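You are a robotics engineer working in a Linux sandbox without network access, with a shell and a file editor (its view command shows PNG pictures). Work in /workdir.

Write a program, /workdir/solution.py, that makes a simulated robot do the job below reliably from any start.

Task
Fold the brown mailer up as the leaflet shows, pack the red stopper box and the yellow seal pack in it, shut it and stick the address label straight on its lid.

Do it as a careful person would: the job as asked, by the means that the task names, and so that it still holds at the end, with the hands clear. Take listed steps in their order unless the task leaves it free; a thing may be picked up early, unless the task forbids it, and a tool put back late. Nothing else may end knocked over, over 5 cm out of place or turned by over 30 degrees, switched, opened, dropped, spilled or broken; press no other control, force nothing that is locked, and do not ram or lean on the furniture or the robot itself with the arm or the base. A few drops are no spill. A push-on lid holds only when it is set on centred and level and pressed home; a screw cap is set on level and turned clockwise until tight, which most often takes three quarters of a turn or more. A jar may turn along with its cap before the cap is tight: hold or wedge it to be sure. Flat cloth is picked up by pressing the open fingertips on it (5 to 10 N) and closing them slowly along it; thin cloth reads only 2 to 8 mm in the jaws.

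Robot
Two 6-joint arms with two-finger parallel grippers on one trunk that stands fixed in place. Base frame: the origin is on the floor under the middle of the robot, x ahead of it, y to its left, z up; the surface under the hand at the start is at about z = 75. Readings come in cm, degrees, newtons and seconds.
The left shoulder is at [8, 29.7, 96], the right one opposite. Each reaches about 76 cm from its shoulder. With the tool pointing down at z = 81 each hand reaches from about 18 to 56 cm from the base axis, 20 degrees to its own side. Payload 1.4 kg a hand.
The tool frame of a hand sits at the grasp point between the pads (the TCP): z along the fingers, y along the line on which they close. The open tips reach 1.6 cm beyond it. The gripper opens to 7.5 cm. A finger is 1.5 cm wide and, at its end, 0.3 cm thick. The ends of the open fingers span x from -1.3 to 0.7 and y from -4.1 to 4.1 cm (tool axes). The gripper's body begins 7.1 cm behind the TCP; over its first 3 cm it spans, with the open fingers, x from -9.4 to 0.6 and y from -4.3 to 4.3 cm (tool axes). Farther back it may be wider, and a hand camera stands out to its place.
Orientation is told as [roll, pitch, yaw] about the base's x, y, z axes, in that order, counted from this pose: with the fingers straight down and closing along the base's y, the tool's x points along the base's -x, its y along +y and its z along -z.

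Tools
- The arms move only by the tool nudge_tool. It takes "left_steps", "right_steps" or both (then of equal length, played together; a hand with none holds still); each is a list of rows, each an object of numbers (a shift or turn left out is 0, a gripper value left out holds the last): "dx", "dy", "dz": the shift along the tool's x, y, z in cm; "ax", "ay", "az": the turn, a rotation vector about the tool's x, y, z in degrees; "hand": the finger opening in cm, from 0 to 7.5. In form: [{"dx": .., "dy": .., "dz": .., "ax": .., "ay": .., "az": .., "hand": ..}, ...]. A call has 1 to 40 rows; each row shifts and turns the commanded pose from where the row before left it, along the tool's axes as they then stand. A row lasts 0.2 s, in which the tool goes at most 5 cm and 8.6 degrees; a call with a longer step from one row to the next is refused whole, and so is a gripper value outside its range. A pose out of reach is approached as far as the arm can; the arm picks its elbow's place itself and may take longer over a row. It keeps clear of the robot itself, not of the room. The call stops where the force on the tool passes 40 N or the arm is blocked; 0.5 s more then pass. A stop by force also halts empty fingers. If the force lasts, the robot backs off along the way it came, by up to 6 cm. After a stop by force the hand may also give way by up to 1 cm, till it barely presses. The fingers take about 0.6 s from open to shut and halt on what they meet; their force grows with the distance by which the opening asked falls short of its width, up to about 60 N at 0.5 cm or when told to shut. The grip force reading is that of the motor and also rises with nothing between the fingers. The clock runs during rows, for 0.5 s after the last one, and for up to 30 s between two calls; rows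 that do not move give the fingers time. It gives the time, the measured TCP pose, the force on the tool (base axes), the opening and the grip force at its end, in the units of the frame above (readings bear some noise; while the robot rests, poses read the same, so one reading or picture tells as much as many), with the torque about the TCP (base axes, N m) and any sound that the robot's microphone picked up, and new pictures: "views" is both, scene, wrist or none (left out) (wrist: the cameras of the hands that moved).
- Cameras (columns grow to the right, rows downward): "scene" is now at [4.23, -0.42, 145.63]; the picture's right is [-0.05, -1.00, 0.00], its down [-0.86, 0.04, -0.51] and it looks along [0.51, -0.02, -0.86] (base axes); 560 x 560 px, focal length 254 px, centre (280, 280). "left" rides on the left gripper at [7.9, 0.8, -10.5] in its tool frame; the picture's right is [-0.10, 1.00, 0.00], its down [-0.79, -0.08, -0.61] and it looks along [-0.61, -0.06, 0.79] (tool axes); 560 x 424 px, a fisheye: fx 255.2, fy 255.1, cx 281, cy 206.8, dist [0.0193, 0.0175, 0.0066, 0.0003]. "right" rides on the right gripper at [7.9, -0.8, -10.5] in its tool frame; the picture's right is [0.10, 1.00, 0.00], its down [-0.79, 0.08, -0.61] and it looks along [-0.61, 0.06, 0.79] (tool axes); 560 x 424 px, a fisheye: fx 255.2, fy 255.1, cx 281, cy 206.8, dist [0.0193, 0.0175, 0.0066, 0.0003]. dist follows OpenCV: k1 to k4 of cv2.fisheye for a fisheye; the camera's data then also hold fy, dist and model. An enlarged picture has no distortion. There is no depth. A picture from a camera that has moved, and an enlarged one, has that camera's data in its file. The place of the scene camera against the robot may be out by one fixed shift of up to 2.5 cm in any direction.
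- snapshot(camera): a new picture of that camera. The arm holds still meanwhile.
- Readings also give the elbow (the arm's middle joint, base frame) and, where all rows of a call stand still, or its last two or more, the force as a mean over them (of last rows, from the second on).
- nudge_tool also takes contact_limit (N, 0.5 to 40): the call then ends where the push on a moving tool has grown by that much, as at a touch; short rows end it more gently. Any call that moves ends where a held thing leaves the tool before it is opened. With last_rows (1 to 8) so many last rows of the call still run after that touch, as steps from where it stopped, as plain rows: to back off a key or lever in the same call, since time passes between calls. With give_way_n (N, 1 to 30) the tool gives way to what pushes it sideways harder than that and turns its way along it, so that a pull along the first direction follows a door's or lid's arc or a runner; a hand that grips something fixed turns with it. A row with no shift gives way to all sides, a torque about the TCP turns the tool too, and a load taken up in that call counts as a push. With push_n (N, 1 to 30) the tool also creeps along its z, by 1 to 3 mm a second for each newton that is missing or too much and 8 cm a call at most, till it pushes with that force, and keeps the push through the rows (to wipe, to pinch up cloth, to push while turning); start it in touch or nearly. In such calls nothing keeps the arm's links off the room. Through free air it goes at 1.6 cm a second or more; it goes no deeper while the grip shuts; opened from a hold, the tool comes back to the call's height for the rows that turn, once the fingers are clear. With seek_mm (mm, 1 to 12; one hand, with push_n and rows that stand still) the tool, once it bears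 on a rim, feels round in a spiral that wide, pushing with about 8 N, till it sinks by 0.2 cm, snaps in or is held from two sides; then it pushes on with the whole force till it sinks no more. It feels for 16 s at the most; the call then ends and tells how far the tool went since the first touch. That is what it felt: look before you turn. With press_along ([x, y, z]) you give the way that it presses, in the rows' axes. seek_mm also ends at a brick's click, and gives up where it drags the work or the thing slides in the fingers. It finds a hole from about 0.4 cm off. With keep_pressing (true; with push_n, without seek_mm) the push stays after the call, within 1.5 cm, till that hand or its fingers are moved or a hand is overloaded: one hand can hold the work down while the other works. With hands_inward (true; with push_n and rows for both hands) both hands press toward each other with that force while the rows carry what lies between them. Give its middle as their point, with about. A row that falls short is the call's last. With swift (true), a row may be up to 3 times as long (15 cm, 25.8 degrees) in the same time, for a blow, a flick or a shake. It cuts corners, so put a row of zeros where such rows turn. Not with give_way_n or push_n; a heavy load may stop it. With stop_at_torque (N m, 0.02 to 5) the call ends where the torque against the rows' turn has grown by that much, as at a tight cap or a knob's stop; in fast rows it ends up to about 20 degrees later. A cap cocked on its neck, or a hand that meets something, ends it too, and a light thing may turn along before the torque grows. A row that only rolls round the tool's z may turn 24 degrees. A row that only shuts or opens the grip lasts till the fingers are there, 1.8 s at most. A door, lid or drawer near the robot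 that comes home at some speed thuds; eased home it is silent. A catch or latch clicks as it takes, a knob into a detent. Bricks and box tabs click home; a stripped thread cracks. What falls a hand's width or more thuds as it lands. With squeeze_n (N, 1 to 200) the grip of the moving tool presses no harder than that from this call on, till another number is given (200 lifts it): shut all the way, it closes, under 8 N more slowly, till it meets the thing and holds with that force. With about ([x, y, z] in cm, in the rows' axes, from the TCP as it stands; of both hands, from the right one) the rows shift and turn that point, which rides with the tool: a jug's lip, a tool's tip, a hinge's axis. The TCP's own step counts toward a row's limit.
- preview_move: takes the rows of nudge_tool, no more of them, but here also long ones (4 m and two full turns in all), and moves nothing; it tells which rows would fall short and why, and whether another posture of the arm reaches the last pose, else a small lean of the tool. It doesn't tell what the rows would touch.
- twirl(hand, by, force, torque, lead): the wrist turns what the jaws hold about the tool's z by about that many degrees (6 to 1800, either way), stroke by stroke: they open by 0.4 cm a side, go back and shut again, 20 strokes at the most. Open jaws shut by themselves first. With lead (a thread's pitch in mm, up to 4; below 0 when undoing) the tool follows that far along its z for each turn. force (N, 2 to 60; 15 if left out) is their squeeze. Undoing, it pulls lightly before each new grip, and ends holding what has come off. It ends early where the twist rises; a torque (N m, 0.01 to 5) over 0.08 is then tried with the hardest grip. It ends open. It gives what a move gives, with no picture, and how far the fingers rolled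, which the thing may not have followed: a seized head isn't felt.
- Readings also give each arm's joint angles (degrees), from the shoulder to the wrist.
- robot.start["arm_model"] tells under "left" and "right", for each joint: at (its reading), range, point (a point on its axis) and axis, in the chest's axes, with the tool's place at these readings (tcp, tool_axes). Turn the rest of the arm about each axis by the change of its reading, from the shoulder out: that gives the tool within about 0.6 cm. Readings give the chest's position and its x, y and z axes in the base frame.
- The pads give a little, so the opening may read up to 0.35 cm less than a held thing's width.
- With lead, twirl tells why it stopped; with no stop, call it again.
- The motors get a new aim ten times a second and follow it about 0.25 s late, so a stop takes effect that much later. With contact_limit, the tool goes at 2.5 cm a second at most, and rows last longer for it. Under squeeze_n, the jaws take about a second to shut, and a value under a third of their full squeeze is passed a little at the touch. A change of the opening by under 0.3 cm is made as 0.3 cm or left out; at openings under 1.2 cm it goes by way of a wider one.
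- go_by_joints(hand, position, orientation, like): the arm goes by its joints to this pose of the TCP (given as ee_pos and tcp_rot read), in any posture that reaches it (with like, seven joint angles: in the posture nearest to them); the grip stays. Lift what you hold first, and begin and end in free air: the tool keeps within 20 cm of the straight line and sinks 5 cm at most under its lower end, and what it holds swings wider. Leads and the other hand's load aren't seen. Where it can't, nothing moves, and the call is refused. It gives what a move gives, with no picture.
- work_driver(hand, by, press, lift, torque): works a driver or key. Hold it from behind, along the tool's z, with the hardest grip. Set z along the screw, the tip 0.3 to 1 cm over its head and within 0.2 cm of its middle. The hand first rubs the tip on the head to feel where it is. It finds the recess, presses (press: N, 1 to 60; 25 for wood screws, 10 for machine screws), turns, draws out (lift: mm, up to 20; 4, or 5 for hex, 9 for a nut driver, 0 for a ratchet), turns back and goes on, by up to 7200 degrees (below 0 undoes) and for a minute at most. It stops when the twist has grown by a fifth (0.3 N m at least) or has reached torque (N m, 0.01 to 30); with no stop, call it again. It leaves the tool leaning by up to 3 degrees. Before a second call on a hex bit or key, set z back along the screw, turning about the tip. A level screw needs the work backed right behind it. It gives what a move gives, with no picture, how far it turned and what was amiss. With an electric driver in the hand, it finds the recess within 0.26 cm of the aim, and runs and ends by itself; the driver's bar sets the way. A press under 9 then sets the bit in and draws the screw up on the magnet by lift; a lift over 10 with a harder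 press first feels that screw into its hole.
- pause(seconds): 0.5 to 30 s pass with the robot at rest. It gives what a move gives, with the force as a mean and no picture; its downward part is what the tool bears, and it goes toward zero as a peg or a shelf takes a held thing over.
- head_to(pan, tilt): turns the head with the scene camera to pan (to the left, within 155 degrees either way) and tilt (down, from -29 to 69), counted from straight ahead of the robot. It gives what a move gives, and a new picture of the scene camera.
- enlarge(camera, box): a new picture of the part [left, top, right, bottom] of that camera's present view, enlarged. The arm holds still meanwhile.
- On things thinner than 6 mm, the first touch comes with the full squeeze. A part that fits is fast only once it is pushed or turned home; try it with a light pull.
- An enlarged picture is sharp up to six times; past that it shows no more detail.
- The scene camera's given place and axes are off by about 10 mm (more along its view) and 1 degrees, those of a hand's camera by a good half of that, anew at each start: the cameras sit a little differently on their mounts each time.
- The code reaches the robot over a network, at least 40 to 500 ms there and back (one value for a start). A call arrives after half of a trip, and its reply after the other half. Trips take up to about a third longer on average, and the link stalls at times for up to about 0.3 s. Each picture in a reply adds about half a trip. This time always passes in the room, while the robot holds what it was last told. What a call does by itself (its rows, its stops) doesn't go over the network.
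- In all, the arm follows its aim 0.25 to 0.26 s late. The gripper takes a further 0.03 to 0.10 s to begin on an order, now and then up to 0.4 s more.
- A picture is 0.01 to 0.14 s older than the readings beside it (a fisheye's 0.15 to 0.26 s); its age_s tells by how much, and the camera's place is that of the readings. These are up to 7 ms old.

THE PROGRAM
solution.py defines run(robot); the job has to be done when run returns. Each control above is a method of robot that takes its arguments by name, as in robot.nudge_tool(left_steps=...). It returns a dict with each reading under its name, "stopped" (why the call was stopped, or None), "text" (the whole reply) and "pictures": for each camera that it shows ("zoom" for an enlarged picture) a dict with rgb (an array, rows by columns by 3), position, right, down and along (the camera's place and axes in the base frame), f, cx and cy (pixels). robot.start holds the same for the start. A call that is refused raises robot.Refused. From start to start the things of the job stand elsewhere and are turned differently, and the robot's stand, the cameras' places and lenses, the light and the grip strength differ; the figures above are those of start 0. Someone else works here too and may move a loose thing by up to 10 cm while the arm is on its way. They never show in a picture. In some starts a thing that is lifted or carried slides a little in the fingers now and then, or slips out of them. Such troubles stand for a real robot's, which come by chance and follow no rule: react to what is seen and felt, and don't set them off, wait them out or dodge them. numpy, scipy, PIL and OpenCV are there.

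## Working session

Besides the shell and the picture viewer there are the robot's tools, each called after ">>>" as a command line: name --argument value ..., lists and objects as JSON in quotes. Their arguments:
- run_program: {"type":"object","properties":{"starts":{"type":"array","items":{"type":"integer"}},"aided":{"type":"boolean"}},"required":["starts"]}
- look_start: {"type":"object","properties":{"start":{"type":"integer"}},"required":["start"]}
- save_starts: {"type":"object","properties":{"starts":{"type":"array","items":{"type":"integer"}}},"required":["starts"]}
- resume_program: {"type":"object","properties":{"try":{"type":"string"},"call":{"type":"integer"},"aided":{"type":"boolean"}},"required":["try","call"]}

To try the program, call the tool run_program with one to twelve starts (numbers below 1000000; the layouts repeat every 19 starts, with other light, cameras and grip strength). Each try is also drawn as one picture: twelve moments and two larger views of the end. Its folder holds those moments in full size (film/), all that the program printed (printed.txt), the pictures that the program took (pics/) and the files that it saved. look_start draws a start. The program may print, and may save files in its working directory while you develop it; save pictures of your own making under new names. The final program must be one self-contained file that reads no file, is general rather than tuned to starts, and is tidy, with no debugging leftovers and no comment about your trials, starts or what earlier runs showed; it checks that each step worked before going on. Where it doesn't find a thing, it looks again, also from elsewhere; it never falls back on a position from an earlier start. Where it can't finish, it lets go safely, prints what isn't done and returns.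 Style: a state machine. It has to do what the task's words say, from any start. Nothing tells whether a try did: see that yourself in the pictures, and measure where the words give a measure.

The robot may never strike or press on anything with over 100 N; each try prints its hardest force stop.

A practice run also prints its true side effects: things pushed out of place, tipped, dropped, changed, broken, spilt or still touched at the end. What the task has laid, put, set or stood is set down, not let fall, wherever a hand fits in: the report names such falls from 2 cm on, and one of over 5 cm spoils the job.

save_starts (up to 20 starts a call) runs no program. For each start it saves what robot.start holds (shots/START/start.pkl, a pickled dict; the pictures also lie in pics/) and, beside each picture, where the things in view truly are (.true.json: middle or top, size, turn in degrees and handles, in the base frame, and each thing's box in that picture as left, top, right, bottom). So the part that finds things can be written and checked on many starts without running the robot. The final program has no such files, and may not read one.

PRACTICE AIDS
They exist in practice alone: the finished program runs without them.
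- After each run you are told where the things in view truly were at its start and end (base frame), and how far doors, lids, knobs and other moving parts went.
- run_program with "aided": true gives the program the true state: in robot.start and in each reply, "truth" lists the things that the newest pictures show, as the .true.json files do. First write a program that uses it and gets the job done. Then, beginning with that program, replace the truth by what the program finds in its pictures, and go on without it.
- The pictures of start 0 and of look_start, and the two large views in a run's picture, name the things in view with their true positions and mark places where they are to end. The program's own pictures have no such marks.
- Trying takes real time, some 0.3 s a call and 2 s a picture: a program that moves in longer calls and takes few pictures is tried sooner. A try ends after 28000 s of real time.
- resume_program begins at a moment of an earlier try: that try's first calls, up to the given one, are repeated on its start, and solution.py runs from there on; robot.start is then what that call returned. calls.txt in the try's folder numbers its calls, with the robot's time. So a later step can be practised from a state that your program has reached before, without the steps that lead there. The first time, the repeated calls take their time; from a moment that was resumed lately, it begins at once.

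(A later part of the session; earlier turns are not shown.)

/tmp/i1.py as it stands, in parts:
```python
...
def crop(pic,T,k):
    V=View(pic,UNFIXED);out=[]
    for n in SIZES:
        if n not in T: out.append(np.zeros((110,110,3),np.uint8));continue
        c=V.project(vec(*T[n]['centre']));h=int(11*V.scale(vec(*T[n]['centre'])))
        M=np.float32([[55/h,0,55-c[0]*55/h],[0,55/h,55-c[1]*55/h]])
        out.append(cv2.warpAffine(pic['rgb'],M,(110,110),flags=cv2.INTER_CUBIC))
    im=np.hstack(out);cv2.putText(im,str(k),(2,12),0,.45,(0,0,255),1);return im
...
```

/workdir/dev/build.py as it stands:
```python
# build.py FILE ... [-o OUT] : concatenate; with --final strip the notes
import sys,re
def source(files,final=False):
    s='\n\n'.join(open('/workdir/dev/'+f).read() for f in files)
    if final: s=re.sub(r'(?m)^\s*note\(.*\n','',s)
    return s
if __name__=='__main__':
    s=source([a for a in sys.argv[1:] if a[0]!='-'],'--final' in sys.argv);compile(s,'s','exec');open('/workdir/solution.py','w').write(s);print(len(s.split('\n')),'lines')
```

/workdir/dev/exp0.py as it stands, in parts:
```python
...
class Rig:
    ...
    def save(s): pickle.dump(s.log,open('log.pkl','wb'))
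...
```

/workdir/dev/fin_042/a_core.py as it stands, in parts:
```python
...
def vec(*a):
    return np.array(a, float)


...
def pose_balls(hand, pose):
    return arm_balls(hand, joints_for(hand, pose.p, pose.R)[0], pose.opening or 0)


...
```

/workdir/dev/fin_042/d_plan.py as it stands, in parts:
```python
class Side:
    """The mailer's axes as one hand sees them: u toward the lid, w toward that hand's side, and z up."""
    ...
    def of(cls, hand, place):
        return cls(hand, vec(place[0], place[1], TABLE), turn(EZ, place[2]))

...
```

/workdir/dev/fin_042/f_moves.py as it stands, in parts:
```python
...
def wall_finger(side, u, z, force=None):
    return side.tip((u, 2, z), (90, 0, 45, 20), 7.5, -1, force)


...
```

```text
truly, at the end (base frame, cm): brown mailer middle [43.9, -4.7, 75.1], turned 141.0 degrees; red stopper box middle [39.8, 24.1, 76.4], turned 167.0 degrees; brown mailer inside top [43.7, -5.0, 75.3], turned 141.0 degrees; yellow seal pack middle [62.0, 17.2, 75.9], turned -81.0 degrees; address label middle [50.8, -35.2, 82.5], turned -81.0 degrees; brown mailer tuck flap middle [25.9, -26.6, 75.1], turned to -0.0 degrees (shut 90.0, open 0.0); brown mailer left lid wing middle [40.5, -26.8, 75.1], turned to 0.0 degrees (shut 90.0, open 0.0); brown mailer lid middle [31.7, -19.6, 75.1], turned to -0.0 degrees (shut 90.0, open 0.0); brown mailer right lid wing middle [22.9, -12.4, 75.1], turned to 0.0 degrees (shut 90.0, open 0.0); label feeder middle [54.8, -34.5, 78.7], turned -81.0 degrees; brown mailer right inner wall middle [27.6, 8.7, 75.1], turned to 0.0 degrees (shut 90.0, open 0.0); brown mailer back wall middle [37.8, -12.2, 75.1], turned to -0.0 degrees (shut 90.0, open 0.0); brown mailer left back ear middle [47.3,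 -19.9, 75.1], turned to 0.0 degrees (shut 90.0, open 0.0); brown mailer right wall top middle [30.6, 6.3, 75.1], turned to 0.0 degrees (shut 90.0, open 0.0); brown mailer right front ear middle [40.6, 10.5, 75.1], turned to -0.0 degrees (shut 90.0, open 0.0); brown mailer right back ear middle [28.4, -4.3, 75.1], turned to 0.0 degrees (shut 90.0, open 0.0)
truly, parts that move: brown mailer lid turns from 90 (shut) to 0 (open) degrees: -0 at the start, -0 to -0 on the way, -0 at the end; brown mailer right inner wall turns from 90 (shut) to 0 (open) degrees: 0 at the start, 0 to 0 on the way, 0 at the end; brown mailer right wall top turns from 90 (shut) to 0 (open) degrees: 0 at the start, 0 to 0 on the way, 0 at the end; brown mailer back wall turns from 90 (shut) to 0 (open) degrees: -0 at the start, -0 to -0 on the way, -0 at the end; brown mailer left lid wing turns from 90 (shut) to 0 (open) degrees: 0 at the start, 0 to 0 on the way, 0 at the end; brown mailer right front ear turns from 90 (shut) to 0 (open) degrees: -0 at the start, -0 to -0 on the way, -0 at the end; brown mailer tuck flap turns from 90 (shut) to 0 (open) degrees: -0 at the start, -0 to -0 on the way, -0 at the end; brown mailer right outer wall turns from 90 (shut) to 0 (open) degrees: 0 at the start, 0 to 0 on the way, 0 at the end
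Trouble in fold_back_ears: the left hand cannot reach its place
Trouble in fold_back_ears: the left hand cannot reach its place
Trouble in fold_back_ears: the left hand cannot reach its place
Trouble in fold_back_ears: the left hand cannot reach its place

start 393: the program ran to its end; ended at 671 s after 334 calls; force stops 0; side effects: none; picture: runs/042_start393/film.png
truly, at the start (base frame, cm): brown mailer middle [26.3, -0.2, 75.1], turned -84.0 degrees; red stopper box middle [43.3, 37.6, 76.4], turned 179.0 degrees; brown mailer inside top [26.7, -0.2, 75.3], turned -84.0 degrees; yellow seal pack middle [24.1, 38.3, 75.9], turned 120.0 degrees; address label middle [48.8, -22.6, 82.5], turned -100.0 degrees; brown mailer right outer wall middle [27.7, -13.5, 75.1], turned to 0.0 degrees (shut 90.0, open 0.0); brown mailer back wall middle [36.0, 0.8, 75.1], turned to -0.0 degrees (shut 90.0, open 0.0); brown mailer front wall middle [16.7, -1.2, 75.1], turned to 0.0 degrees (shut 90.0, open 0.0); brown mailer right back ear middle [37.1, -11.4, 75.1], turned to 0.0 degrees (shut 90.0, open 0.0); brown mailer right front ear middle [18.0, -13.4, 75.1], turned to -0.0 degrees (shut 90.0, open 0.0); brown mailer right wall top middle [28.1, -17.4, 75.1], turned to 0.0 degrees (shut 90.0, open 0.0); brown mailer left inner wall middle [24.2, 20.8, 75.1], turned to 0.0 degrees (shut 90.0, open 0.0); brown mailer left wall top middle [24.6, 17.0, 75.1], turned to 0.0 degrees (shut 90.0, open 0.0); brown mailer right inner wall middle [28.4, -21.2, 75.1], turned to 0.0 degrees (shut 90.0, open 0.0); brown mailer left outer wall middle [25.0, 13.1, 75.1], turned to 0.0 degrees (shut 90.0, open 0.0); brown mailer left back ear middle [34.6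, 12.9, 75.1], turned to 0.0 degrees (shut 90.0, open 0.0)
truly, at the end (base frame, cm): brown mailer middle [41.1, 7.3, 75.1], turned -94.0 degrees; red stopper box middle [44.5, 39.1, 76.4], turned 153.0 degrees; brown mailer inside top [41.5, 7.3, 75.3], turned -94.0 degrees; yellow seal pack middle [24.1, 38.3, 75.9], turned 120.0 degrees; address label middle [48.8, -22.6, 82.5], turned -100.0 degrees; brown mailer left outer wall middle [41.9, 17.2, 78.7], turned to 89.6 degrees (shut 90.0, open 0.0); brown mailer left wall top middle [41.9, 16.8, 82.3], turned to 88.8 degrees (shut 90.0, open 0.0); brown mailer left inner wall middle [41.8, 16.5, 78.8], turned to 90.7 degrees (shut 90.0, open 0.0); brown mailer left lid wing middle [48.4, 18.2, 88.3], turned to 0.2 degrees (shut 90.0, open 0.0); brown mailer front wall middle [34.9, 7.8, 78.7], turned to 88.9 degrees (shut 90.0, open 0.0); red scrap tray middle [41.5, -57.0, 76.7], turned -90.0 degrees; brown mailer back wall middle [47.3, 6.9, 78.7], turned to 88.9 degrees (shut 90.0, open 0.0); brown mailer lid middle [47.5, 6.8, 88.2], turned to 0.2 degrees (shut 90.0, open 0.0); label feeder middle [52.8, -23.3, 78.7], turned -100.0 degrees; brown mailer tuck flap middle [47.6, 6.8, 97.4], turned to 1.0 degrees (shut 90.0, open 0.0); brown mailer right inner wall middle [40.4, -1.8, 78.8], turned to 91.3 degrees (shut 90.0, open 0.0)
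truly, parts that move: brown mailer right outer wall turns from 90 (shut) to 0 (open) degrees: 0 at the start, -0.9 to 90.3 on the way, 89.6 at the end; brown mailer back wall turns from 90 (shut) to 0 (open) degrees: -0 at the start, -1 to 89.6 on the way, 88.9 at the end; brown mailer front wall turns from 90 (shut) to 0 (open) degrees: 0 at the start, -0.2 to 161.2 on the way, 88.9 at the end; brown mailer right back ear turns from 90 (shut) to 0 (open) degrees: 0 at the start, 0 to 172 on the way, 89.5 at the end; brown mailer right front ear turns from 90 (shut) to 0 (open) degrees: -0 at the start, -77.7 to 158.5 on the way, 89.5 at the end; brown mailer right wall top turns from 90 (shut) to 0 (open) degrees: 0 at the start, 0 to 99.4 on the way, 88.1 at the end; brown mailer left inner wall turns from 90 (shut) to 0 (open) degrees: 0 at the start, -0.2 to 108 on the way, 90.7 at the end; brown mailer left wall top turns from 90 (shut) to 0 (open) degrees: 0 at the start, 0 to 99.5 on the way, 88.8 at the end
Trouble in raise_front_wall: a pose was out of reach
Trouble in raise_front_wall: a pose was out of reach
Trouble in raise_front_wall: a pose was out of reach
Trouble in pack: a pose was out of reach

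start 395: the program crashed; ended at 66 s after 28 calls; force stops 0; side effects: none; picture: runs/042_start395/film.png
truly, at the start (base frame, cm): brown mailer middle [39.4, 16.7, 75.1], turned -61.0 degrees; red stopper box middle [24.4, 46.2, 76.4], turned 148.0 degrees; brown mailer inside top [39.7, 16.9, 75.3], turned -61.0 degrees; yellow seal pack middle [50.8, 46.7, 75.9], turned -82.0 degrees; address label middle [36.4, -29.4, 82.5], turned -95.0 degrees; brown mailer right front ear middle [37.0, 1.3, 75.1], turned to -0.0 degrees (shut 90.0, open 0.0); brown mailer front wall middle [30.9, 11.9, 75.1], turned to 0.0 degrees (shut 90.0, open 0.0); brown mailer left inner wall middle [29.0, 35.0, 75.1], turned to 0.0 degrees (shut 90.0, open 0.0); brown mailer left wall top middle [30.9, 31.7, 75.1], turned to 0.0 degrees (shut 90.0, open 0.0); brown mailer left outer wall middle [32.8, 28.3, 75.1], turned to 0.0 degrees (shut 90.0, open 0.0); brown mailer left back ear middle [41.7, 32.0, 75.1], turned to 0.0 degrees (shut 90.0, open 0.0); brown mailer right outer wall middle [45.9, 5.0, 75.1], turned to 0.0 degrees (shut 90.0, open 0.0); brown mailer right wall top middle [47.8, 1.6, 75.1], turned to 0.0 degrees (shut 90.0, open 0.0); brown mailer right inner wall middle [49.7, -1.7, 75.1], turned to 0.0 degrees (shut 90.0, open 0.0); brown mailer left lid wing middle [50.6, 36.0, 75.1], turned to 0.0 degrees (shut 90.0, open 0.0); brown mailer left front ear middle [25.0, 22.6, 75.1], turned to -0.0 degrees (shut 90.0, open 0.0)
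truly, at the end (base frame, cm): brown mailer middle [39.4, 16.7, 75.1], turned -61.0 degrees; red stopper box middle [24.4, 46.2, 76.4], turned 148.0 degrees; brown mailer inside top [39.7, 16.9, 75.3], turned -61.0 degrees; yellow seal pack middle [50.8, 46.7, 75.9], turned -82.0 degrees; address label middle [36.4, -29.4, 82.5], turned -95.0 degrees; brown mailer left inner wall middle [29.0, 35.0, 75.1], turned to 0.0 degrees (shut 90.0, open 0.0); brown mailer left wall top middle [30.9, 31.7, 75.1], turned to 0.0 degrees (shut 90.0, open 0.0); brown mailer left outer wall middle [32.8, 28.3, 75.1], turned to 0.0 degrees (shut 90.0, open 0.0); brown mailer left front ear middle [25.0, 22.6, 75.1], turned to -0.0 degrees (shut 90.0, open 0.0); label feeder middle [40.4, -29.8, 78.7], turned -95.0 degrees; brown mailer left back ear middle [41.7, 32.0, 75.1], turned to 0.0 degrees (shut 90.0, open 0.0); red scrap tray middle [41.5, -52.0, 76.7], turned -90.0 degrees; brown mailer left lid wing middle [50.6, 36.0, 75.1], turned to 0.0 degrees (shut 90.0, open 0.0); brown mailer front wall middle [30.9, 11.9, 75.1], turned to 0.0 degrees (shut 90.0, open 0.0); brown mailer back wall middle [47.8, 21.4, 75.1], turned to -0.0 degrees (shut 90.0, open 0.0); brown mailer lid middle [56.1, 26.1, 75.1], turned to -0.0 degrees (shut 90.0, open 0.0)
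truly, parts that move: brown mailer right front ear turns from 90 (shut) to 0 (open) degrees: -0 at the start, -0 to -0 on the way, -0 at the end; brown mailer front wall turns from 90 (shut) to 0 (open) degrees: 0 at the start, 0 to 0 on the way, 0 at the end; brown mailer left inner wall turns from 90 (shut) to 0 (open) degrees: 0 at the start, 0 to 0 on the way, 0 at the end; brown mailer left wall top turns from 90 (shut) to 0 (open) degrees: 0 at the start, 0 to 0 on the way, 0 at the end; brown mailer left outer wall turns from 90 (shut) to 0 (open) degrees: 0 at the start, 0 to 0 on the way, 0 at the end; brown mailer left back ear turns from 90 (shut) to 0 (open) degrees: 0 at the start, 0 to 0 on the way, 0 at the end; brown mailer right outer wall turns from 90 (shut) to 0 (open) degrees: 0 at the start, 0 to 0 on the way, 0 at the end; brown mailer right wall top turns from 90 (shut) to 0 (open) degrees: 0 at the start, 0 to 0 on the way, 0 at the end
Traceback (most recent call last):
  File "solution.py", line 2659, in run
    try: job.run()
         ~~~~~~~^^
  File "solution.py", line 2128, in run
    state = state()
  File "solution.py", line 2202, in fold_back_ears
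    pair, goal = shoves(self.room, self.place, goal)[0]
                 ~~~~~~^^^^^^^^^^^^^^^^^^^^^^^^^^^^^
  File "solution.py", line 918, in shoves
    target = vec(chance.uniform(28, 48), chance.uniform(-10, 16), chance.uniform(place[2], goal[2]) + chance.normal(0, 15))
                                                                  ~~~~~~~~~~~~~~^^^^^^^^^^^^^^^^^^^
  File "numpy/random/_generator.pyx", line 1098, in numpy.random._generator.Generator.uniform
  File "numpy/random/_common.pyx", line 635, in numpy.random._common.cont
  File "numpy/random/_common.pyx", line 433, in numpy.random._common.check_constraint
ValueError: high - low < 0

start 397: the program ran to its end; ended at 984 s after 394 calls; force stops 0; side effects: none; picture: runs/042_start397/film.png
truly, at the start (base frame, cm): brown mailer middle [41.4, -2.8, 75.1], turned -81.0 degrees; red stopper box middle [53.2, 23.1, 76.4], turned -175.0 degrees; brown mailer inside top [41.8, -2.7, 75.3], turned -81.0 degrees; yellow seal pack middle [75.7, 12.2, 75.9], turned -44.0 degrees; address label middle [59.4, -33.2, 82.5], turned -107.0 degrees; brown mailer right front ear middle [33.9, -16.4, 75.1], turned to -0.0 degrees (shut 90.0, open 0.0); brown mailer front wall middle [31.9, -4.3, 75.1], turned to 0.0 degrees (shut 90.0, open 0.0); brown mailer right outer wall middle [43.5, -16.0, 75.1], turned to 0.0 degrees (shut 90.0, open 0.0); brown mailer right wall top middle [44.1, -19.8, 75.1], turned to 0.0 degrees (shut 90.0, open 0.0); brown mailer right inner wall middle [44.7, -23.6, 75.1], turned to 0.0 degrees (shut 90.0, open 0.0); brown mailer left front ear middle [30.1, 7.9, 75.1], turned to -0.0 degrees (shut 90.0, open 0.0); brown mailer right back ear middle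 [52.8, -13.4, 75.1], turned to 0.0 degrees (shut 90.0, open 0.0); brown mailer back wall middle [51.0, -1.3, 75.1], turned to -0.0 degrees (shut 90.0, open 0.0); brown mailer left outer wall middle [39.4, 10.5, 75.1], turned to 0.0 degrees (shut 90.0, open 0.0); brown mailer left inner wall middle [38.2, 18.1, 75.1], turned to 0.0 degrees (shut 90.0, open 0.0); brown mailer left wall top middle [38.8, 14.3, 75.1], turned to 0.0 degrees (shut 90.0, open 0.0)
truly, at the end (base frame, cm): brown mailer middle [42.2, 7.6, 75.1], turned -86.0 degrees; red stopper box middle [41.9, 10.6, 76.7], turned -176.0 degrees; address label middle [43.2, 5.8, 82.2], turned -86.0 degrees; brown mailer left wall top middle [41.5, 17.1, 82.3], turned to 81.3 degrees (shut 90.0, open 0.0); brown mailer left outer wall middle [41.4, 17.4, 78.7], turned to 89.7 degrees (shut 90.0, open 0.0); brown mailer left inner wall middle [41.5, 16.7, 78.9], turned to 98.1 degrees (shut 90.0, open 0.0); brown mailer left lid wing middle [41.6, 16.3, 79.4], turned to 89.2 degrees (shut 90.0, open 0.0); brown mailer front wall middle [36.0, 7.1, 78.7], turned to 89.3 degrees (shut 90.0, open 0.0); brown mailer tuck flap middle [36.3, 7.1, 78.6], turned to 88.4 degrees (shut 90.0, open 0.0); brown mailer lid middle [42.2, 7.6, 82.0], turned to 91.2 degrees (shut 90.0, open 0.0)
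truly, parts that move: brown mailer right front ear turns from 90 (shut) to 0 (open) degrees: -0 at the start, -76.4 to 157.7 on the way, 89.5 at the end; brown mailer front wall turns from 90 (shut) to 0 (open) degrees: 0 at the start, 0 to 160.8 on the way, 89.3 at the end; brown mailer right outer wall turns from 90 (shut) to 0 (open) degrees: 0 at the start, -0.3 to 90.3 on the way, 89.6 at the end; brown mailer right wall top turns from 90 (shut) to 0 (open) degrees: 0 at the start, 0 to 99.3 on the way, 85.9 at the end; brown mailer right inner wall turns from 90 (shut) to 0 (open) degrees: 0 at the start, 0 to 111.2 on the way, 93.5 at the end; brown mailer left front ear turns from 90 (shut) to 0 (open) degrees: -0 at the start, -76.4 to 156.4 on the way, 89.6 at the end; brown mailer right back ear turns from 90 (shut) to 0 (open) degrees: 0 at the start, 0 to 172 on the way, 89.6 at the end; brown mailer back wall turns from 90 (shut) to 0 (open) degrees: -0 at the start, -1 to 91.1 on the way, 91 at the end
Done. The label lies 0 degrees off straight.
```

```bash
cd /workdir/runs; grep -n '== raise_front_wall 1' 042_start384/log.txt; awk '/== raise_front_wall 1/{f=1} f' 042_start384/log.txt | head -42 | cut -c1-220; echo; cat 042_start392/log.txt | grep -v '^[0-9]*    \.' | cut -c1-200 | tail -22
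```

```text
98:80 == raise_front_wall 1 t 169.60
80 == raise_front_wall 1 t 169.60
81   look 0.81 [34.7,2.5,0.2] front wall -0
82 item yellow seal pack [54.6,39.8,67.5] 1.80 0.88
83 item red stopper box [39.6,37.5,-24.1] 2.80 0.87
84    . l t176 tip [45.8,12.0,83.1] F [-3.0,1.9,-0.8] o 3.99
85   look 0.80 [34.7,2.5,0.2]
86    . l t178 tip [45.9,12.0,77.4] F [0.7,-0.2,1.4] o 3.99
87    . l t179 tip [45.9,12.0,77.4] F [0.2,0.3,1.8] o 0.23
88    . l t181 tip [49.7,16.0,77.3] F [-1.5,-0.3,-0.2] o 0.23
89    . l t182 tip [54.0,12.9,77.3] F [-2.7,2.0,1.6] o 0.23
90   T M [42.8,2.9,75.2] -1.0 0
90   look 0.87 [42.7,3.9,-0.6]
91    . r t188 tip [30.4,2.5,85.1] F [0.2,-1.4,0.5] o 7.49
92    . l t189 tip [55.1,12.7,78.3] F [-3.6,1.4,0.5] o 0.23
93   !! stopped stopped in row 11 (right hand): the force on the tool passed its limit at 40 N (the readings are from after the stop); the commanded pose is now the measured one
93    . r t192 tip [33.2,2.6,79.8] F [0.6,-0.1,0.3] o 7.49
93 TROUBLE stopped in row 11 (right hand): the force on the tool passed its limit at 40 N (the readings are from after the stop); the commanded pose is now the measured one
94    . r t192 tip [33.2,2.6,79.8] F [0.4,-0.7,0.4] o 7.49
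95    . r t193 tip [33.2,2.6,79.8] F [-0.1,-1.3,0.1] o 7.49
96    . r t196 tip [29.9,0.7,87.0] F [0.6,0.5,-1.1] o 7.49
97    . l t196 tip [55.2,12.6,78.3] F [-1.1,0.3,0.4] o 0.23
98    . l t197 tip [55.2,12.6,78.3] F [-0.2,0.1,0.2] o 2.20
99    . l t200 tip [52.9,12.8,86.2] F [0.2,1.5,-0.5] o 2.20
100    . r t204 tip [22.1,-40.1,98.7] F [0.3,-0.4,-0.8] o 0.00
101 anchored right [-0.0,-0.0,-0.1]
102    . l t210 tip [22.1,39.8,97.7] F [0.8,0.4,0.0] o 0.00
103 anchored left [0.1,0.0,-0.1]
103 == raise_front_wall 2 t 210.30
104   T M [43.3,2.5,75.2] -1.0 0
104   look 0.88 [43.2,3.5,-0.2] front wall 1
105 item yellow seal pack [54.6,39.8,67.5] 1.80 0.88
106 item red stopper box [39.6,37.5,-24.1] 2.80 0.87
107    . l t216 tip [54.4,13.1,83.3] F [-4.1,1.3,-0.3] o 3.99
108   T Lbear 91
108   look 0.88 [43.2,3.5,-0.2]
109    . l t217 tip [54.6,12.9,77.4] F [0.3,0.0,1.0] o 3.99
110    . l t218 tip [54.6,12.9,77.5] F [-1.2,1.1,0.0] o 0.19
111   T M [43.3,2.8,75.2] -1.0 0; Lbear 90; Rbear 92
111   look 0.87 [43.2,3.9,-0.4]
112    . r t224 tip [30.8,2.3,85.5] F [0.8,-0.5,0.4] o 7.45
113    . l t225 tip [55.4,13.0,78.3] F [-5.8,2.2,1.5] o 0.19
114   !! stopped stopped in row 11 (right hand): the force on the tool passed its limit at 40 N (the readings are from after the stop); the commanded pose is now the measured one

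28 shove (('wing', -1), ('wing', 1)) [43.5,7.0,-122.8]
29 item yellow seal pack [62.0,16.3,-80.9] 1.80 0.88
29 aside yellow seal pack ('left', Grasp(lean=38, back=0, askew=0, roll=0, end=0)) [62.0,16.3,-80.9] [62.5,24.5,-5.6]
29 TROUBLE the left hand cannot reach its place
29 == fold_back_ears 2 t 63.40
30   look 0.84 [43.8,-5.2,-130.0] left back ear 1 right back ear -0
30 shove (('wing', -1), ('wing', 1)) [43.5,7.0,-122.8]
31 item yellow seal pack [62.0,16.3,-80.9] 1.80 0.88
31 aside yellow seal pack ('left', Grasp(lean=38, back=0, askew=0, roll=0, end=0)) [62.0,16.3,-80.9] [62.5,24.5,-5.6]
31 TROUBLE the left hand cannot reach its place
31 == fold_back_ears 3 t 63.40
32   look 0.84 [43.8,-5.2,-130.0] left back ear 1 right back ear -0
32 shove (('wing', -1), ('wing', 1)) [43.5,7.0,-122.9]
33 item yellow seal pack [62.0,16.3,-80.9] 1.80 0.88
33 aside yellow seal pack ('left', Grasp(lean=38, back=0, askew=0, roll=0, end=0)) [62.0,16.3,-80.9] [62.5,24.5,-5.6]
33 TROUBLE the left hand cannot reach its place
33 == fold_back_ears 4 t 63.40
34   look 0.85 [43.8,-5.2,-130.0] left back ear 1 right back ear -0
34 shove (('wing', -1), ('wing', 1)) [43.5,7.0,-122.9]
35 item yellow seal pack [62.0,16.3,-80.9] 1.80 0.88
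35 aside yellow seal pack ('left', Grasp(lean=38, back=0, askew=0, roll=0, end=0)) [62.0,16.3,-80.9] [62.5,24.5,-5.6]
35 TROUBLE the left hand cannot reach its place
```

```bash
cd /workdir/runs; for s in 381 382 387 389 390 391 393 397; do echo "--- $s"; grep -h 'below\|aside\|TROUBLE\|preview\|in hand\|on lid' 042_start$s/log.txt | sed 's/Grasp(lean=//;s/ seal pack//;s/ stopper box//' | cut -c1-170; done
```

```text
--- 381
235 below yellow [56.5,44.1,-7.5] [-0.1,1.2,0.0] 0.76
258 below red [39.4,43.8,-78.4] [-2.5,-0.1,-0.6] 0.89
330 on lid 0.15 0.00 -0.03 0.00
341 in hand -0.86 -0.65 1.04 0.83
365 on lid 0.74 -0.07 -0.36 0.98
--- 382
29 aside yellow ('left', 30, back=0, askew=0, roll=0, end=0)) [39.1,31.9,-15.0] [38.5,36.5,11.3]
32 below yellow [39.1,31.9,-15.0] [-0.2,1.1,0.0] 0.85
81   preview  cm and 0.0 degrees; no clear posture reaches the last pose from here; it does with the tool turned by [-6.0, 11.0, -8.0] degrees about the base axes)
82   preview cm and 0.0 degrees; no clear posture reaches the last pose from here; it does with the tool turned by [-10.0, 11.0, -4.0] degrees about the base axes)
83   preview every row is in reach
83 aside red ('left', 30, back=0, askew=-17, roll=0, end=0)) [24.1,28.5,-47.5] [52.0,33.5,4.4]
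86 below red [24.1,28.5,-47.5] [-1.6,0.6,-1.6] 0.87
88 TROUBLE a pose was out of reach
117   preview  cm and 0.0 degrees; no clear posture reaches the last pose from here; it does with the tool turned by [-6.0, 11.0, -8.0] degrees about the base axes)
118   preview cm and 0.0 degrees; no clear posture reaches the last pose from here; it does with the tool turned by [-10.0, 11.0, -4.0] degrees about the base axes)
119   preview every row is in reach
119 aside red ('left', 30, back=0, askew=-17, roll=0, end=0)) [24.1,28.5,-47.5] [52.0,33.5,4.4]
121 below red [24.1,28.5,-47.5] [-1.4,0.8,-1.6] 0.87
286 below yellow [38.5,34.9,10.0] [0.3,1.5,0.9] 0.82
305 below red [51.0,32.4,10.0] [0.5,1.1,-0.6] 0.78
377 on lid 0.28 -0.01 -0.09 0.00
389 in hand -1.91 -0.11 8.10 0.84
413 on lid 0.66 -0.34 -1.10 0.97
--- 387
30 aside red ('left', 30, back=0, askew=0, roll=0, end=0)) [31.2,26.2,-50.0] [50.5,33.5,4.5]
32 below red [31.2,26.2,-50.0] [-0.8,0.1,1.6] 0.75
116 aside yellow ('left', 45, back=3, askew=-22, roll=0, end=0)) [63.9,23.9,74.1] [64.0,24.5,14.6]
118 below yellow [63.9,23.9,74.1] [-0.4,-0.1,-0.6] 0.75
259 below yellow [63.4,25.2,24.1] [-0.0,-0.0,39.7] -0.50
259 TROUBLE the yellow is not under the hand
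280 below yellow [63.5,25.5,25.0] [-6.6,-2.2,82.5] -0.13
300 below red [50.5,33.5,3.4] [-0.6,-0.1,1.2] 0.73
370 on lid 0.25 -0.01 -0.11 0.00
381 in hand -1.43 -0.57 -1.06 0.84
405 on lid -0.09 -0.19 -0.53 0.97
--- 389
29 aside red ('left', 30, back=0, askew=0, roll=0, end=0)) [49.5,29.8,-13.4] [52.0,33.5,4.4]
31 below red [49.5,29.8,-13.4] [-0.1,0.3,-2.2] 0.88
232 aside yellow ('left', 52, back=0, askew=0, roll=0, end=0)) [71.4,25.5,-42.5] [67.0,26.0,-3.8]
235 below yellow [71.4,25.5,-42.5] [0.2,-0.2,0.0] 0.88
256 below yellow [66.7,26.0,-3.4] [0.4,0.0,0.0] 0.91
277 below red [51.8,32.9,5.0] [0.4,0.5,0.0] 0.88
349 on lid 0.27 -0.01 -0.22 0.00
359 in hand -0.94 -0.35 3.07 0.86
383 on lid 0.52 -0.19 -0.12 0.96
--- 390
28 aside yellow ('left', 30, back=0, askew=0, roll=0, end=0)) [43.4,25.2,5.0] [56.5,29.0,-41.1]
30 below yellow [43.4,25.2,5.0] [0.0,0.2,0.0] 0.88
41 aside red ('left', 30, back=0, askew=0, roll=0, end=0)) [47.5,13.5,-30.0] [65.5,23.0,-6.7]
45 below red [47.5,13.5,-30.0] [0.2,0.1,0.0] 0.83
264 below yellow [56.5,29.1,-40.0] [0.1,-0.1,-0.9] 0.89
285 below red [63.1,23.4,-5.0] [-3.7,0.5,3.8] 0.72
285 TROUBLE the red is not under the hand
295 below red [63.1,23.5,-8.1] [-3.5,0.1,-1.9] 0.70
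301 TROUBLE did not get the red squarely
311 below red [63.5,22.1,10.0] [-3.2,0.5,-10.0] 0.65
317 TROUBLE did not get the red squarely
327 below red [64.0,21.3,20.0] [-0.0,-0.0,43.8] -0.50
327 TROUBLE the red is not under the hand
--- 391
29 aside yellow ('left', 30, back=0, askew=0, roll=0, end=0)) [51.2,32.9,14.1] [50.5,35.0,-33.6]
31 below yellow [51.2,32.9,14.1] [1.4,0.8,-0.6] 0.84
254 below yellow [49.7,33.5,-32.5] [0.6,1.6,-1.6] 0.85
277 aside red ('left', 45, back=0, askew=-12, roll=0, end=0)) [68.6,26.7,57.5] [67.0,26.0,-3.8]
279 below red [68.6,26.7,57.5] [-1.4,3.2,13.8] -0.46
279 TROUBLE the red is not under the hand
286 aside red ('left', 45, back=0, askew=-12, roll=0, end=0)) [68.6,26.7,57.5] [67.0,26.0,-3.8]
291 below red [68.6,26.7,57.5] [0.7,5.4,5.6] -0.47
309 below red [67.7,25.5,-1.9] [1.9,0.3,-0.6] 0.74
313 TROUBLE stopped in row 1 (left hand): the force on the tool passed its limit at 40 N (the readings are from after the stop); the commanded pose is now the measured on
325 below red [67.7,25.5,-1.9] [1.3,0.3,-2.2] 0.85
397 on lid 0.27 -0.02 -0.27 0.00
408 in hand -0.94 -1.27 -4.23 0.85
432 on lid 0.24 0.30 0.37 0.96
--- 393
30 aside red ('left', 30, back=0, askew=0, roll=0, end=0)) [43.0,37.5,0.0] [44.5,39.5,-26.1]
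33 below red [43.0,37.5,0.0] [0.5,0.4,0.0] 0.88
108 TROUBLE a pose was out of reach
129 TROUBLE a pose was out of reach
150 TROUBLE a pose was out of reach
330   preview every row is in reach
332 below yellow [23.9,37.9,-60.0] [-0.8,0.4,0.0] 0.89
334 TROUBLE a pose was out of reach
--- 397
29 aside yellow ('left', 52, back=3, askew=17, roll=0, end=0)) [75.7,12.1,-43.4] [67.0,27.5,-2.3]
32 below yellow [75.7,12.1,-43.4] [-0.1,-0.1,3.4] 0.82
45 aside red ('left', 30, back=0, askew=0, roll=0, end=0)) [52.9,22.9,2.5] [53.5,32.0,-17.6]
48 below red [52.9,22.9,2.5] [0.0,0.2,0.9] 0.86
269 below yellow [67.0,26.3,-19.1] [0.0,0.1,0.6] 0.89
290 below red [53.7,31.8,-17.5] [-0.1,0.2,-1.6] 0.83
359 on lid 0.27 -0.02 -0.22 0.00
370 in hand -0.89 -0.34 2.10 0.85
394 on lid 0.55 -0.07 -0.26 0.98
```

```bash
cd /workdir/runs; ls 042_start384 042_start384/film 042_start384/pics | head -60; cat /tmp/d4.py
```

```text
042_start384:
calls.txt
film
film.png
log.pkl
log.txt
pics
printed.txt
solution.py
states.pkl

042_start384/film:
00_0s.png
01_15s.png
02_46s.png
03_56s.png
04_76s.png
05_99s.png
06_123s.png
07_149s.png
08_176s.png
09_210s.png
10_266s.png
11_299s.png

042_start384/pics:
000_left.json
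000_left.png
000_right.json
000_right.png
000_scene.json
000_scene.png
004_scene.json
004_scene.png
005_zoom.json
005_zoom.png
007_left.json
007_left.png
010_left.json
010_left.png
013_left.json
013_left.png
017_right.json
017_right.png
019_right.json
019_right.png
022_right.json
022_right.png
024_zoom.json
024_zoom.png
025_scene.json
025_scene.png
026_zoom.json
026_zoom.png
027_scene.json
027_scene.png
028_zoom.json
028_zoom.png
029_scene.json
029_scene.png
import sys;ARG=sys.argv[1:];sys.argv=sys.argv[:1]
exec(open('/workdir/dev/rp.py').read().split("if __name__")[0])
np.set_printoptions(suppress=True,precision=1,linewidth=200)
run,a,b=ARG[0],int(ARG[1]),int(ARG[2])
L=pickle.load(open('/workdir/runs/%s/log.pkl'%run,'rb'));S=pickle.load(open('/workdir/runs/%s/states.pkl'%run,'rb'))
c0=max(c for c in S if c<=a);told={h:Pose(*p) for h,p in S[c0][1]['told'].items()}
for c in range(c0,b):
    n,k,r=L[c]
    for h in SIDE:
        for w in k.get(h+'_steps',[]):
            p=told[h];told[h]=Pose(p.p+p.R@vec(w['dx'],w['dy'],w['dz']),p.R@from_rotvec(vec(w['ax'],w['ay'],w['az'])))
    if c+1>=a and n=='nudge_tool':
        for h in SIDE:
            p,R=vec(*r[h+'_ee_pos']),from_rpy(r[h+'_tcp_rot'])
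            if h+'_steps' in k or r['stopped']: print(c+1,h[0],'told',told[h].p,'off',p-told[h].p,'rot',rotvec(R@told[h].R.T),'F',vec(*r[h+'_ft_force']),'q',joints_for(h,*told[h][:2])[0],'STOP' if r['stopped'] else '')
    if r['stopped']: told={h:Pose(vec(*r[h+'_ee_pos']),from_rpy(r[h+'_tcp_rot'])) for h in SIDE}
```

View /workdir/runs/042_start384/film.png

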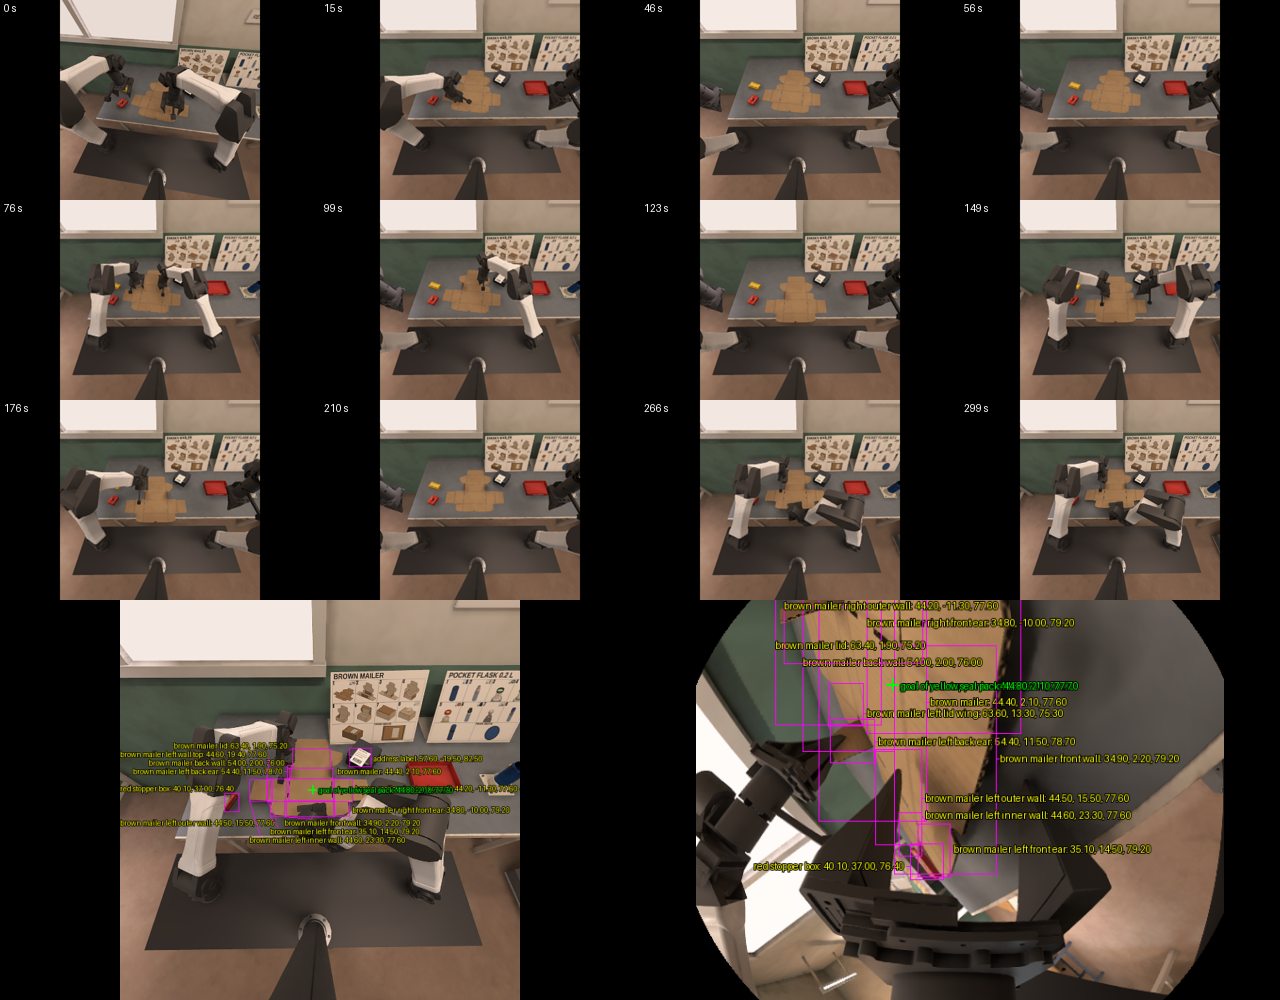

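```bash
cd /workdir/dev; python /tmp/d4.py 042_start384 91 93; python /tmp/d4.py 042_start384 155 158; python /tmp/d4.py 042_start381 100 112 | head -12; grep -B1 -A3 'nudge' /workdir/runs/042_start384/calls.txt | sed -n 1,3p | cut -c1-200; cat > /tmp/a.py <<'E'
import sys;sys.argv=sys.argv[:1]
exec(open('/workdir/dev/rp.py').read().split("if __name__")[0])
np.set_printoptions(suppress=True,precision=1,linewidth=200)
side=Side.of('right',vec(43,3,0))
for u,z in ((-13.5,1.5),(-11,1.5),(-9.1,1.7)):
    p=wall_finger(side,u,z);c,r=pose_balls('right',p)
    i=np.argsort(c[:,2]-r)[:8]
    print(u,[(np.round((c[j]-p.p)@p.R,1).tolist(),round(c[j,2]-r[j]-75,1),round(c[j,0],1)) for j in i])
S=pickle.load(open('/workdir/runs/042_start384/states.pkl','rb'));k=max(S);print(S[k][1]['skew'],S[k][1]['offset'],S[k][1]['room'][0])
E
python /tmp/a.py
```

```text
91 r told [29.2  1.5 86. ] off [0.1 0.4 0.1] rot [ 0.1  0.3 -0.2] F [ 0.2 -1.4  0.5] q [ 70.1  15.3 136.  -15.1 121.2 -41.3] 
92 l told [54.3 12.5 79. ] off [0.3 0.2 0.8] rot [ 0.3 -0.8 -0.2] F [-3.6  1.4  0.5] q [20.9 59.2 58.9 46.8 97.6 17.6] 
93 l told [54.3 12.5 79. ] off [0.4 0.1 0.9] rot [ 0.4 -1.1 -0.3] F [-0.1  1.   0.7] q [20.9 59.2 58.9 46.8 97.6 17.6] STOP
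93 r told [35.1  1.4 80.7] off [-3.   0.6  0.1] rot [0.2 1.1 1.2] F [ 0.6 -0.1  0.3] q [ 60.7  30.1 133.  -30.4 115.  -49.1] STOP
156 r told [30.1  0.6 86. ] off [0.1 0.2 0.3] rot [ 0.1  0.  -0.1] F [-0.2  2.7 -0.2] q [ 67.9  14.3 137.9 -17.2 119.4 -43.7] 
157 l told [54.8 12.6 79. ] off [ 0.4 -0.2  0.8] rot [-0.2 -1.7 -0.3] F [-0.4  1.2  0.8] q [20.6 60.4 56.4 48.  97.4 17.6] 
158 l told [54.8 12.6 79. ] off [ 0.6 -0.3  0.9] rot [-0.2 -2.1 -0.3] F [-1.2  0.4 -0.3] q [20.6 60.4 56.4 48.  97.4 17.6] STOP
158 r told [36.   0.6 80.7] off [-4.5 -0.1  0.1] rot [ 0.2  0.3 -0.2] F [0.3 0.2 1. ] q [ 58.7  29.8 134.1 -32.1 113.1 -51.3] STOP
100 r told [34.1  0.2 80.6] off [-0.1  0.1  0.1] rot [-0.2 -0.2  0.2] F [0.1 0.5 0.1] q [ 60.5  27.4 136.4 -29.4 112.7 -50.5] 
101 l told [41.9  8.3 81.2] off [-0.3 -0.  -0.5] rot [-0.1  0.6 -0.2] F [ 2.4  0.3 -2.5] q [ 22.8  31.7 107.2  17.9  69.4   4. ] 
102 l told [46.7  5.7 78.3] off [ 0.2 -0.2  0.2] rot [-0.2 -0.6 -0.1] F [ 0.2 -0.1  1.2] q [25.2 46.  87.9 24.9 75.5  7.2] 
103 l told [41.6  9.8 70.7] off [ 5.1 -4.   6.4] rot [-10.5  -9.9  -0.2] F [-0.9 -0.3 19.7] q [25.  53.7 91.9 26.9 80.3  5.8] 
105 r told [43.8 -0.4 82.4] off [-0.8  1.   0.7] rot [ 1.8 -0.2  1.4] F [-3.5 -0.6  3.7] q [ 47.7  31.8 121.5 -20.7 105.2 -59.7] 
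106 r told [40.8 -5.1 73.5] off [3.1 5.7 7.4] rot [ 11.1 -11.8   1.9] F [-9.1 -0.4 21.4] q [ 45.3  41.2 121.2 -13.  102.2 -59.9] 
107 r told [40.  -7.8 90.2] off [-0.3  0.1 -0.1] rot [ 0.  -0.1  0.1] F [-2.5 -1.1 -1.2] q [ 33.8  18.2 101.9  39.6  79.3 -56.2] 
108 l told [46.7  5.8 88.1] off [-0.1  0.1 -0.6] rot [-0.   0.3 -0.2] F [-3.2  1.5 -1. ] q [24.9 37.8 78.3 42.9 75.   6.9] 
109 l told [ 22.   39.7 100.3] off [ 0.1  0.1 -0.4] rot [-0.2 -0.3 -0.2] F [ 0.9 -0.3  0.6] q [-26.6 -13.5 110.5  79.   88.6 -25.5] 
110 r told [ 22.  -39.7 100.1] off [ 0.   0.1 -0. ] rot [-0.1 -0.4  0.4] F [-1.2  2.4 -1.7] q [-24.3 -11.1 109.7  80.2  91.1 -25.5] 
1 2.0 s nudge_tool
2 6.0 s nudge_tool
3 7.2 s head_to
-13.5 [([0.1, 3.9, 1.2], np.float64(1.1), np.float64(29.2)), ([-0.5, 3.9, 1.2], np.float64(1.3), np.float64(29.0)), ([0.1, 4.1, -0.0], np.float64(1.8), np.float64(28.2)), ([-0.5, 4.1, -0.0], np.float64(2.0), np.float64(28.1)), ([-1.1, 4.1, -0.0], np.float64(2.1), np.float64(28.0)), ([-1.7, 4.0, -0.0], np.float64(2.3), np.float64(27.8)), ([0.1, 4.2, -1.5], np.float64(2.7), np.float64(27.1)), ([-0.6, 4.2, -1.5], np.float64(2.9), np.float64(27.0))]
-11 [([0.1, 3.9, 1.2], np.float64(1.1), np.float64(31.7)), ([-0.5, 3.9, 1.2], np.float64(1.3), np.float64(31.5)), ([0.1, 4.1, 0.0], np.float64(1.8), np.float64(30.7)), ([-0.5, 4.1, 0.0], np.float64(2.0), np.float64(30.6)), ([-1.1, 4.1, 0.0], np.float64(2.1), np.float64(30.5)), ([-1.7, 4.1, 0.0], np.float64(2.3), np.float64(30.3)), ([0.1, 4.2, -1.5], np.float64(2.7), np.float64(29.6)), ([-0.6, 4.2, -1.5], np.float64(2.9), np.float64(29.5))]
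-9.1 [([0.1, 3.9, 1.2], np.float64(1.3), np.float64(33.6)), ([-0.5, 3.9, 1.2], np.float64(1.5), np.float64(33.4)), ([0.1, 4.1, -0.0], np.float64(2.0), np.float64(32.6)), ([-0.5, 4.1, -0.0], np.float64(2.2), np.float64(32.5)), ([-1.1, 4.1, -0.0], np.float64(2.3), np.float64(32.4)), ([-1.7, 4.0, -0.0], np.float64(2.5), np.float64(32.2)), ([0.1, 4.2, -1.5], np.float64(2.9), np.float64(31.5)), ([-0.6, 4.2, -1.5], np.float64(3.1), np.float64(31.4))]
{'left': array([-1.2, -2.2, -2.2, -2.2,  0.4,  0.5]), 'right': array([-1.3,  1.3,  1.3,  1.3, -1.2,  1.1])} {'left': array([-0. , -0. ,  0.6]), 'right': array([ 0. ,  0. , -0.3])} [[ 25.  -71. ]
 [ 88.5 -71. ]
 [ 88.5  55. ]
 [ 25.   55. ]]
```

```bash
cd /workdir/runs/042_start384; ls pics | tail -5; python - <<'E'
from PIL import Image
a=Image.open('film/11_299s.png');print(a.size)
b=Image.open('pics/025_scene.png')
W=Image.new('RGB',(1400,700))
W.paste(a.crop((int(a.width*.35),int(a.height*.38),int(a.width*.75),int(a.height*.68))).resize((900,675),Image.LANCZOS),(0,0))
W.paste(b.crop((100,230,260,400)).resize((500,531),Image.LANCZOS),(900,0))
W.save('/tmp/a.png')
E
```

```text
180_zoom.png
182_zoom.json
182_zoom.png
185_zoom.json
185_zoom.png
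(640, 400)
```

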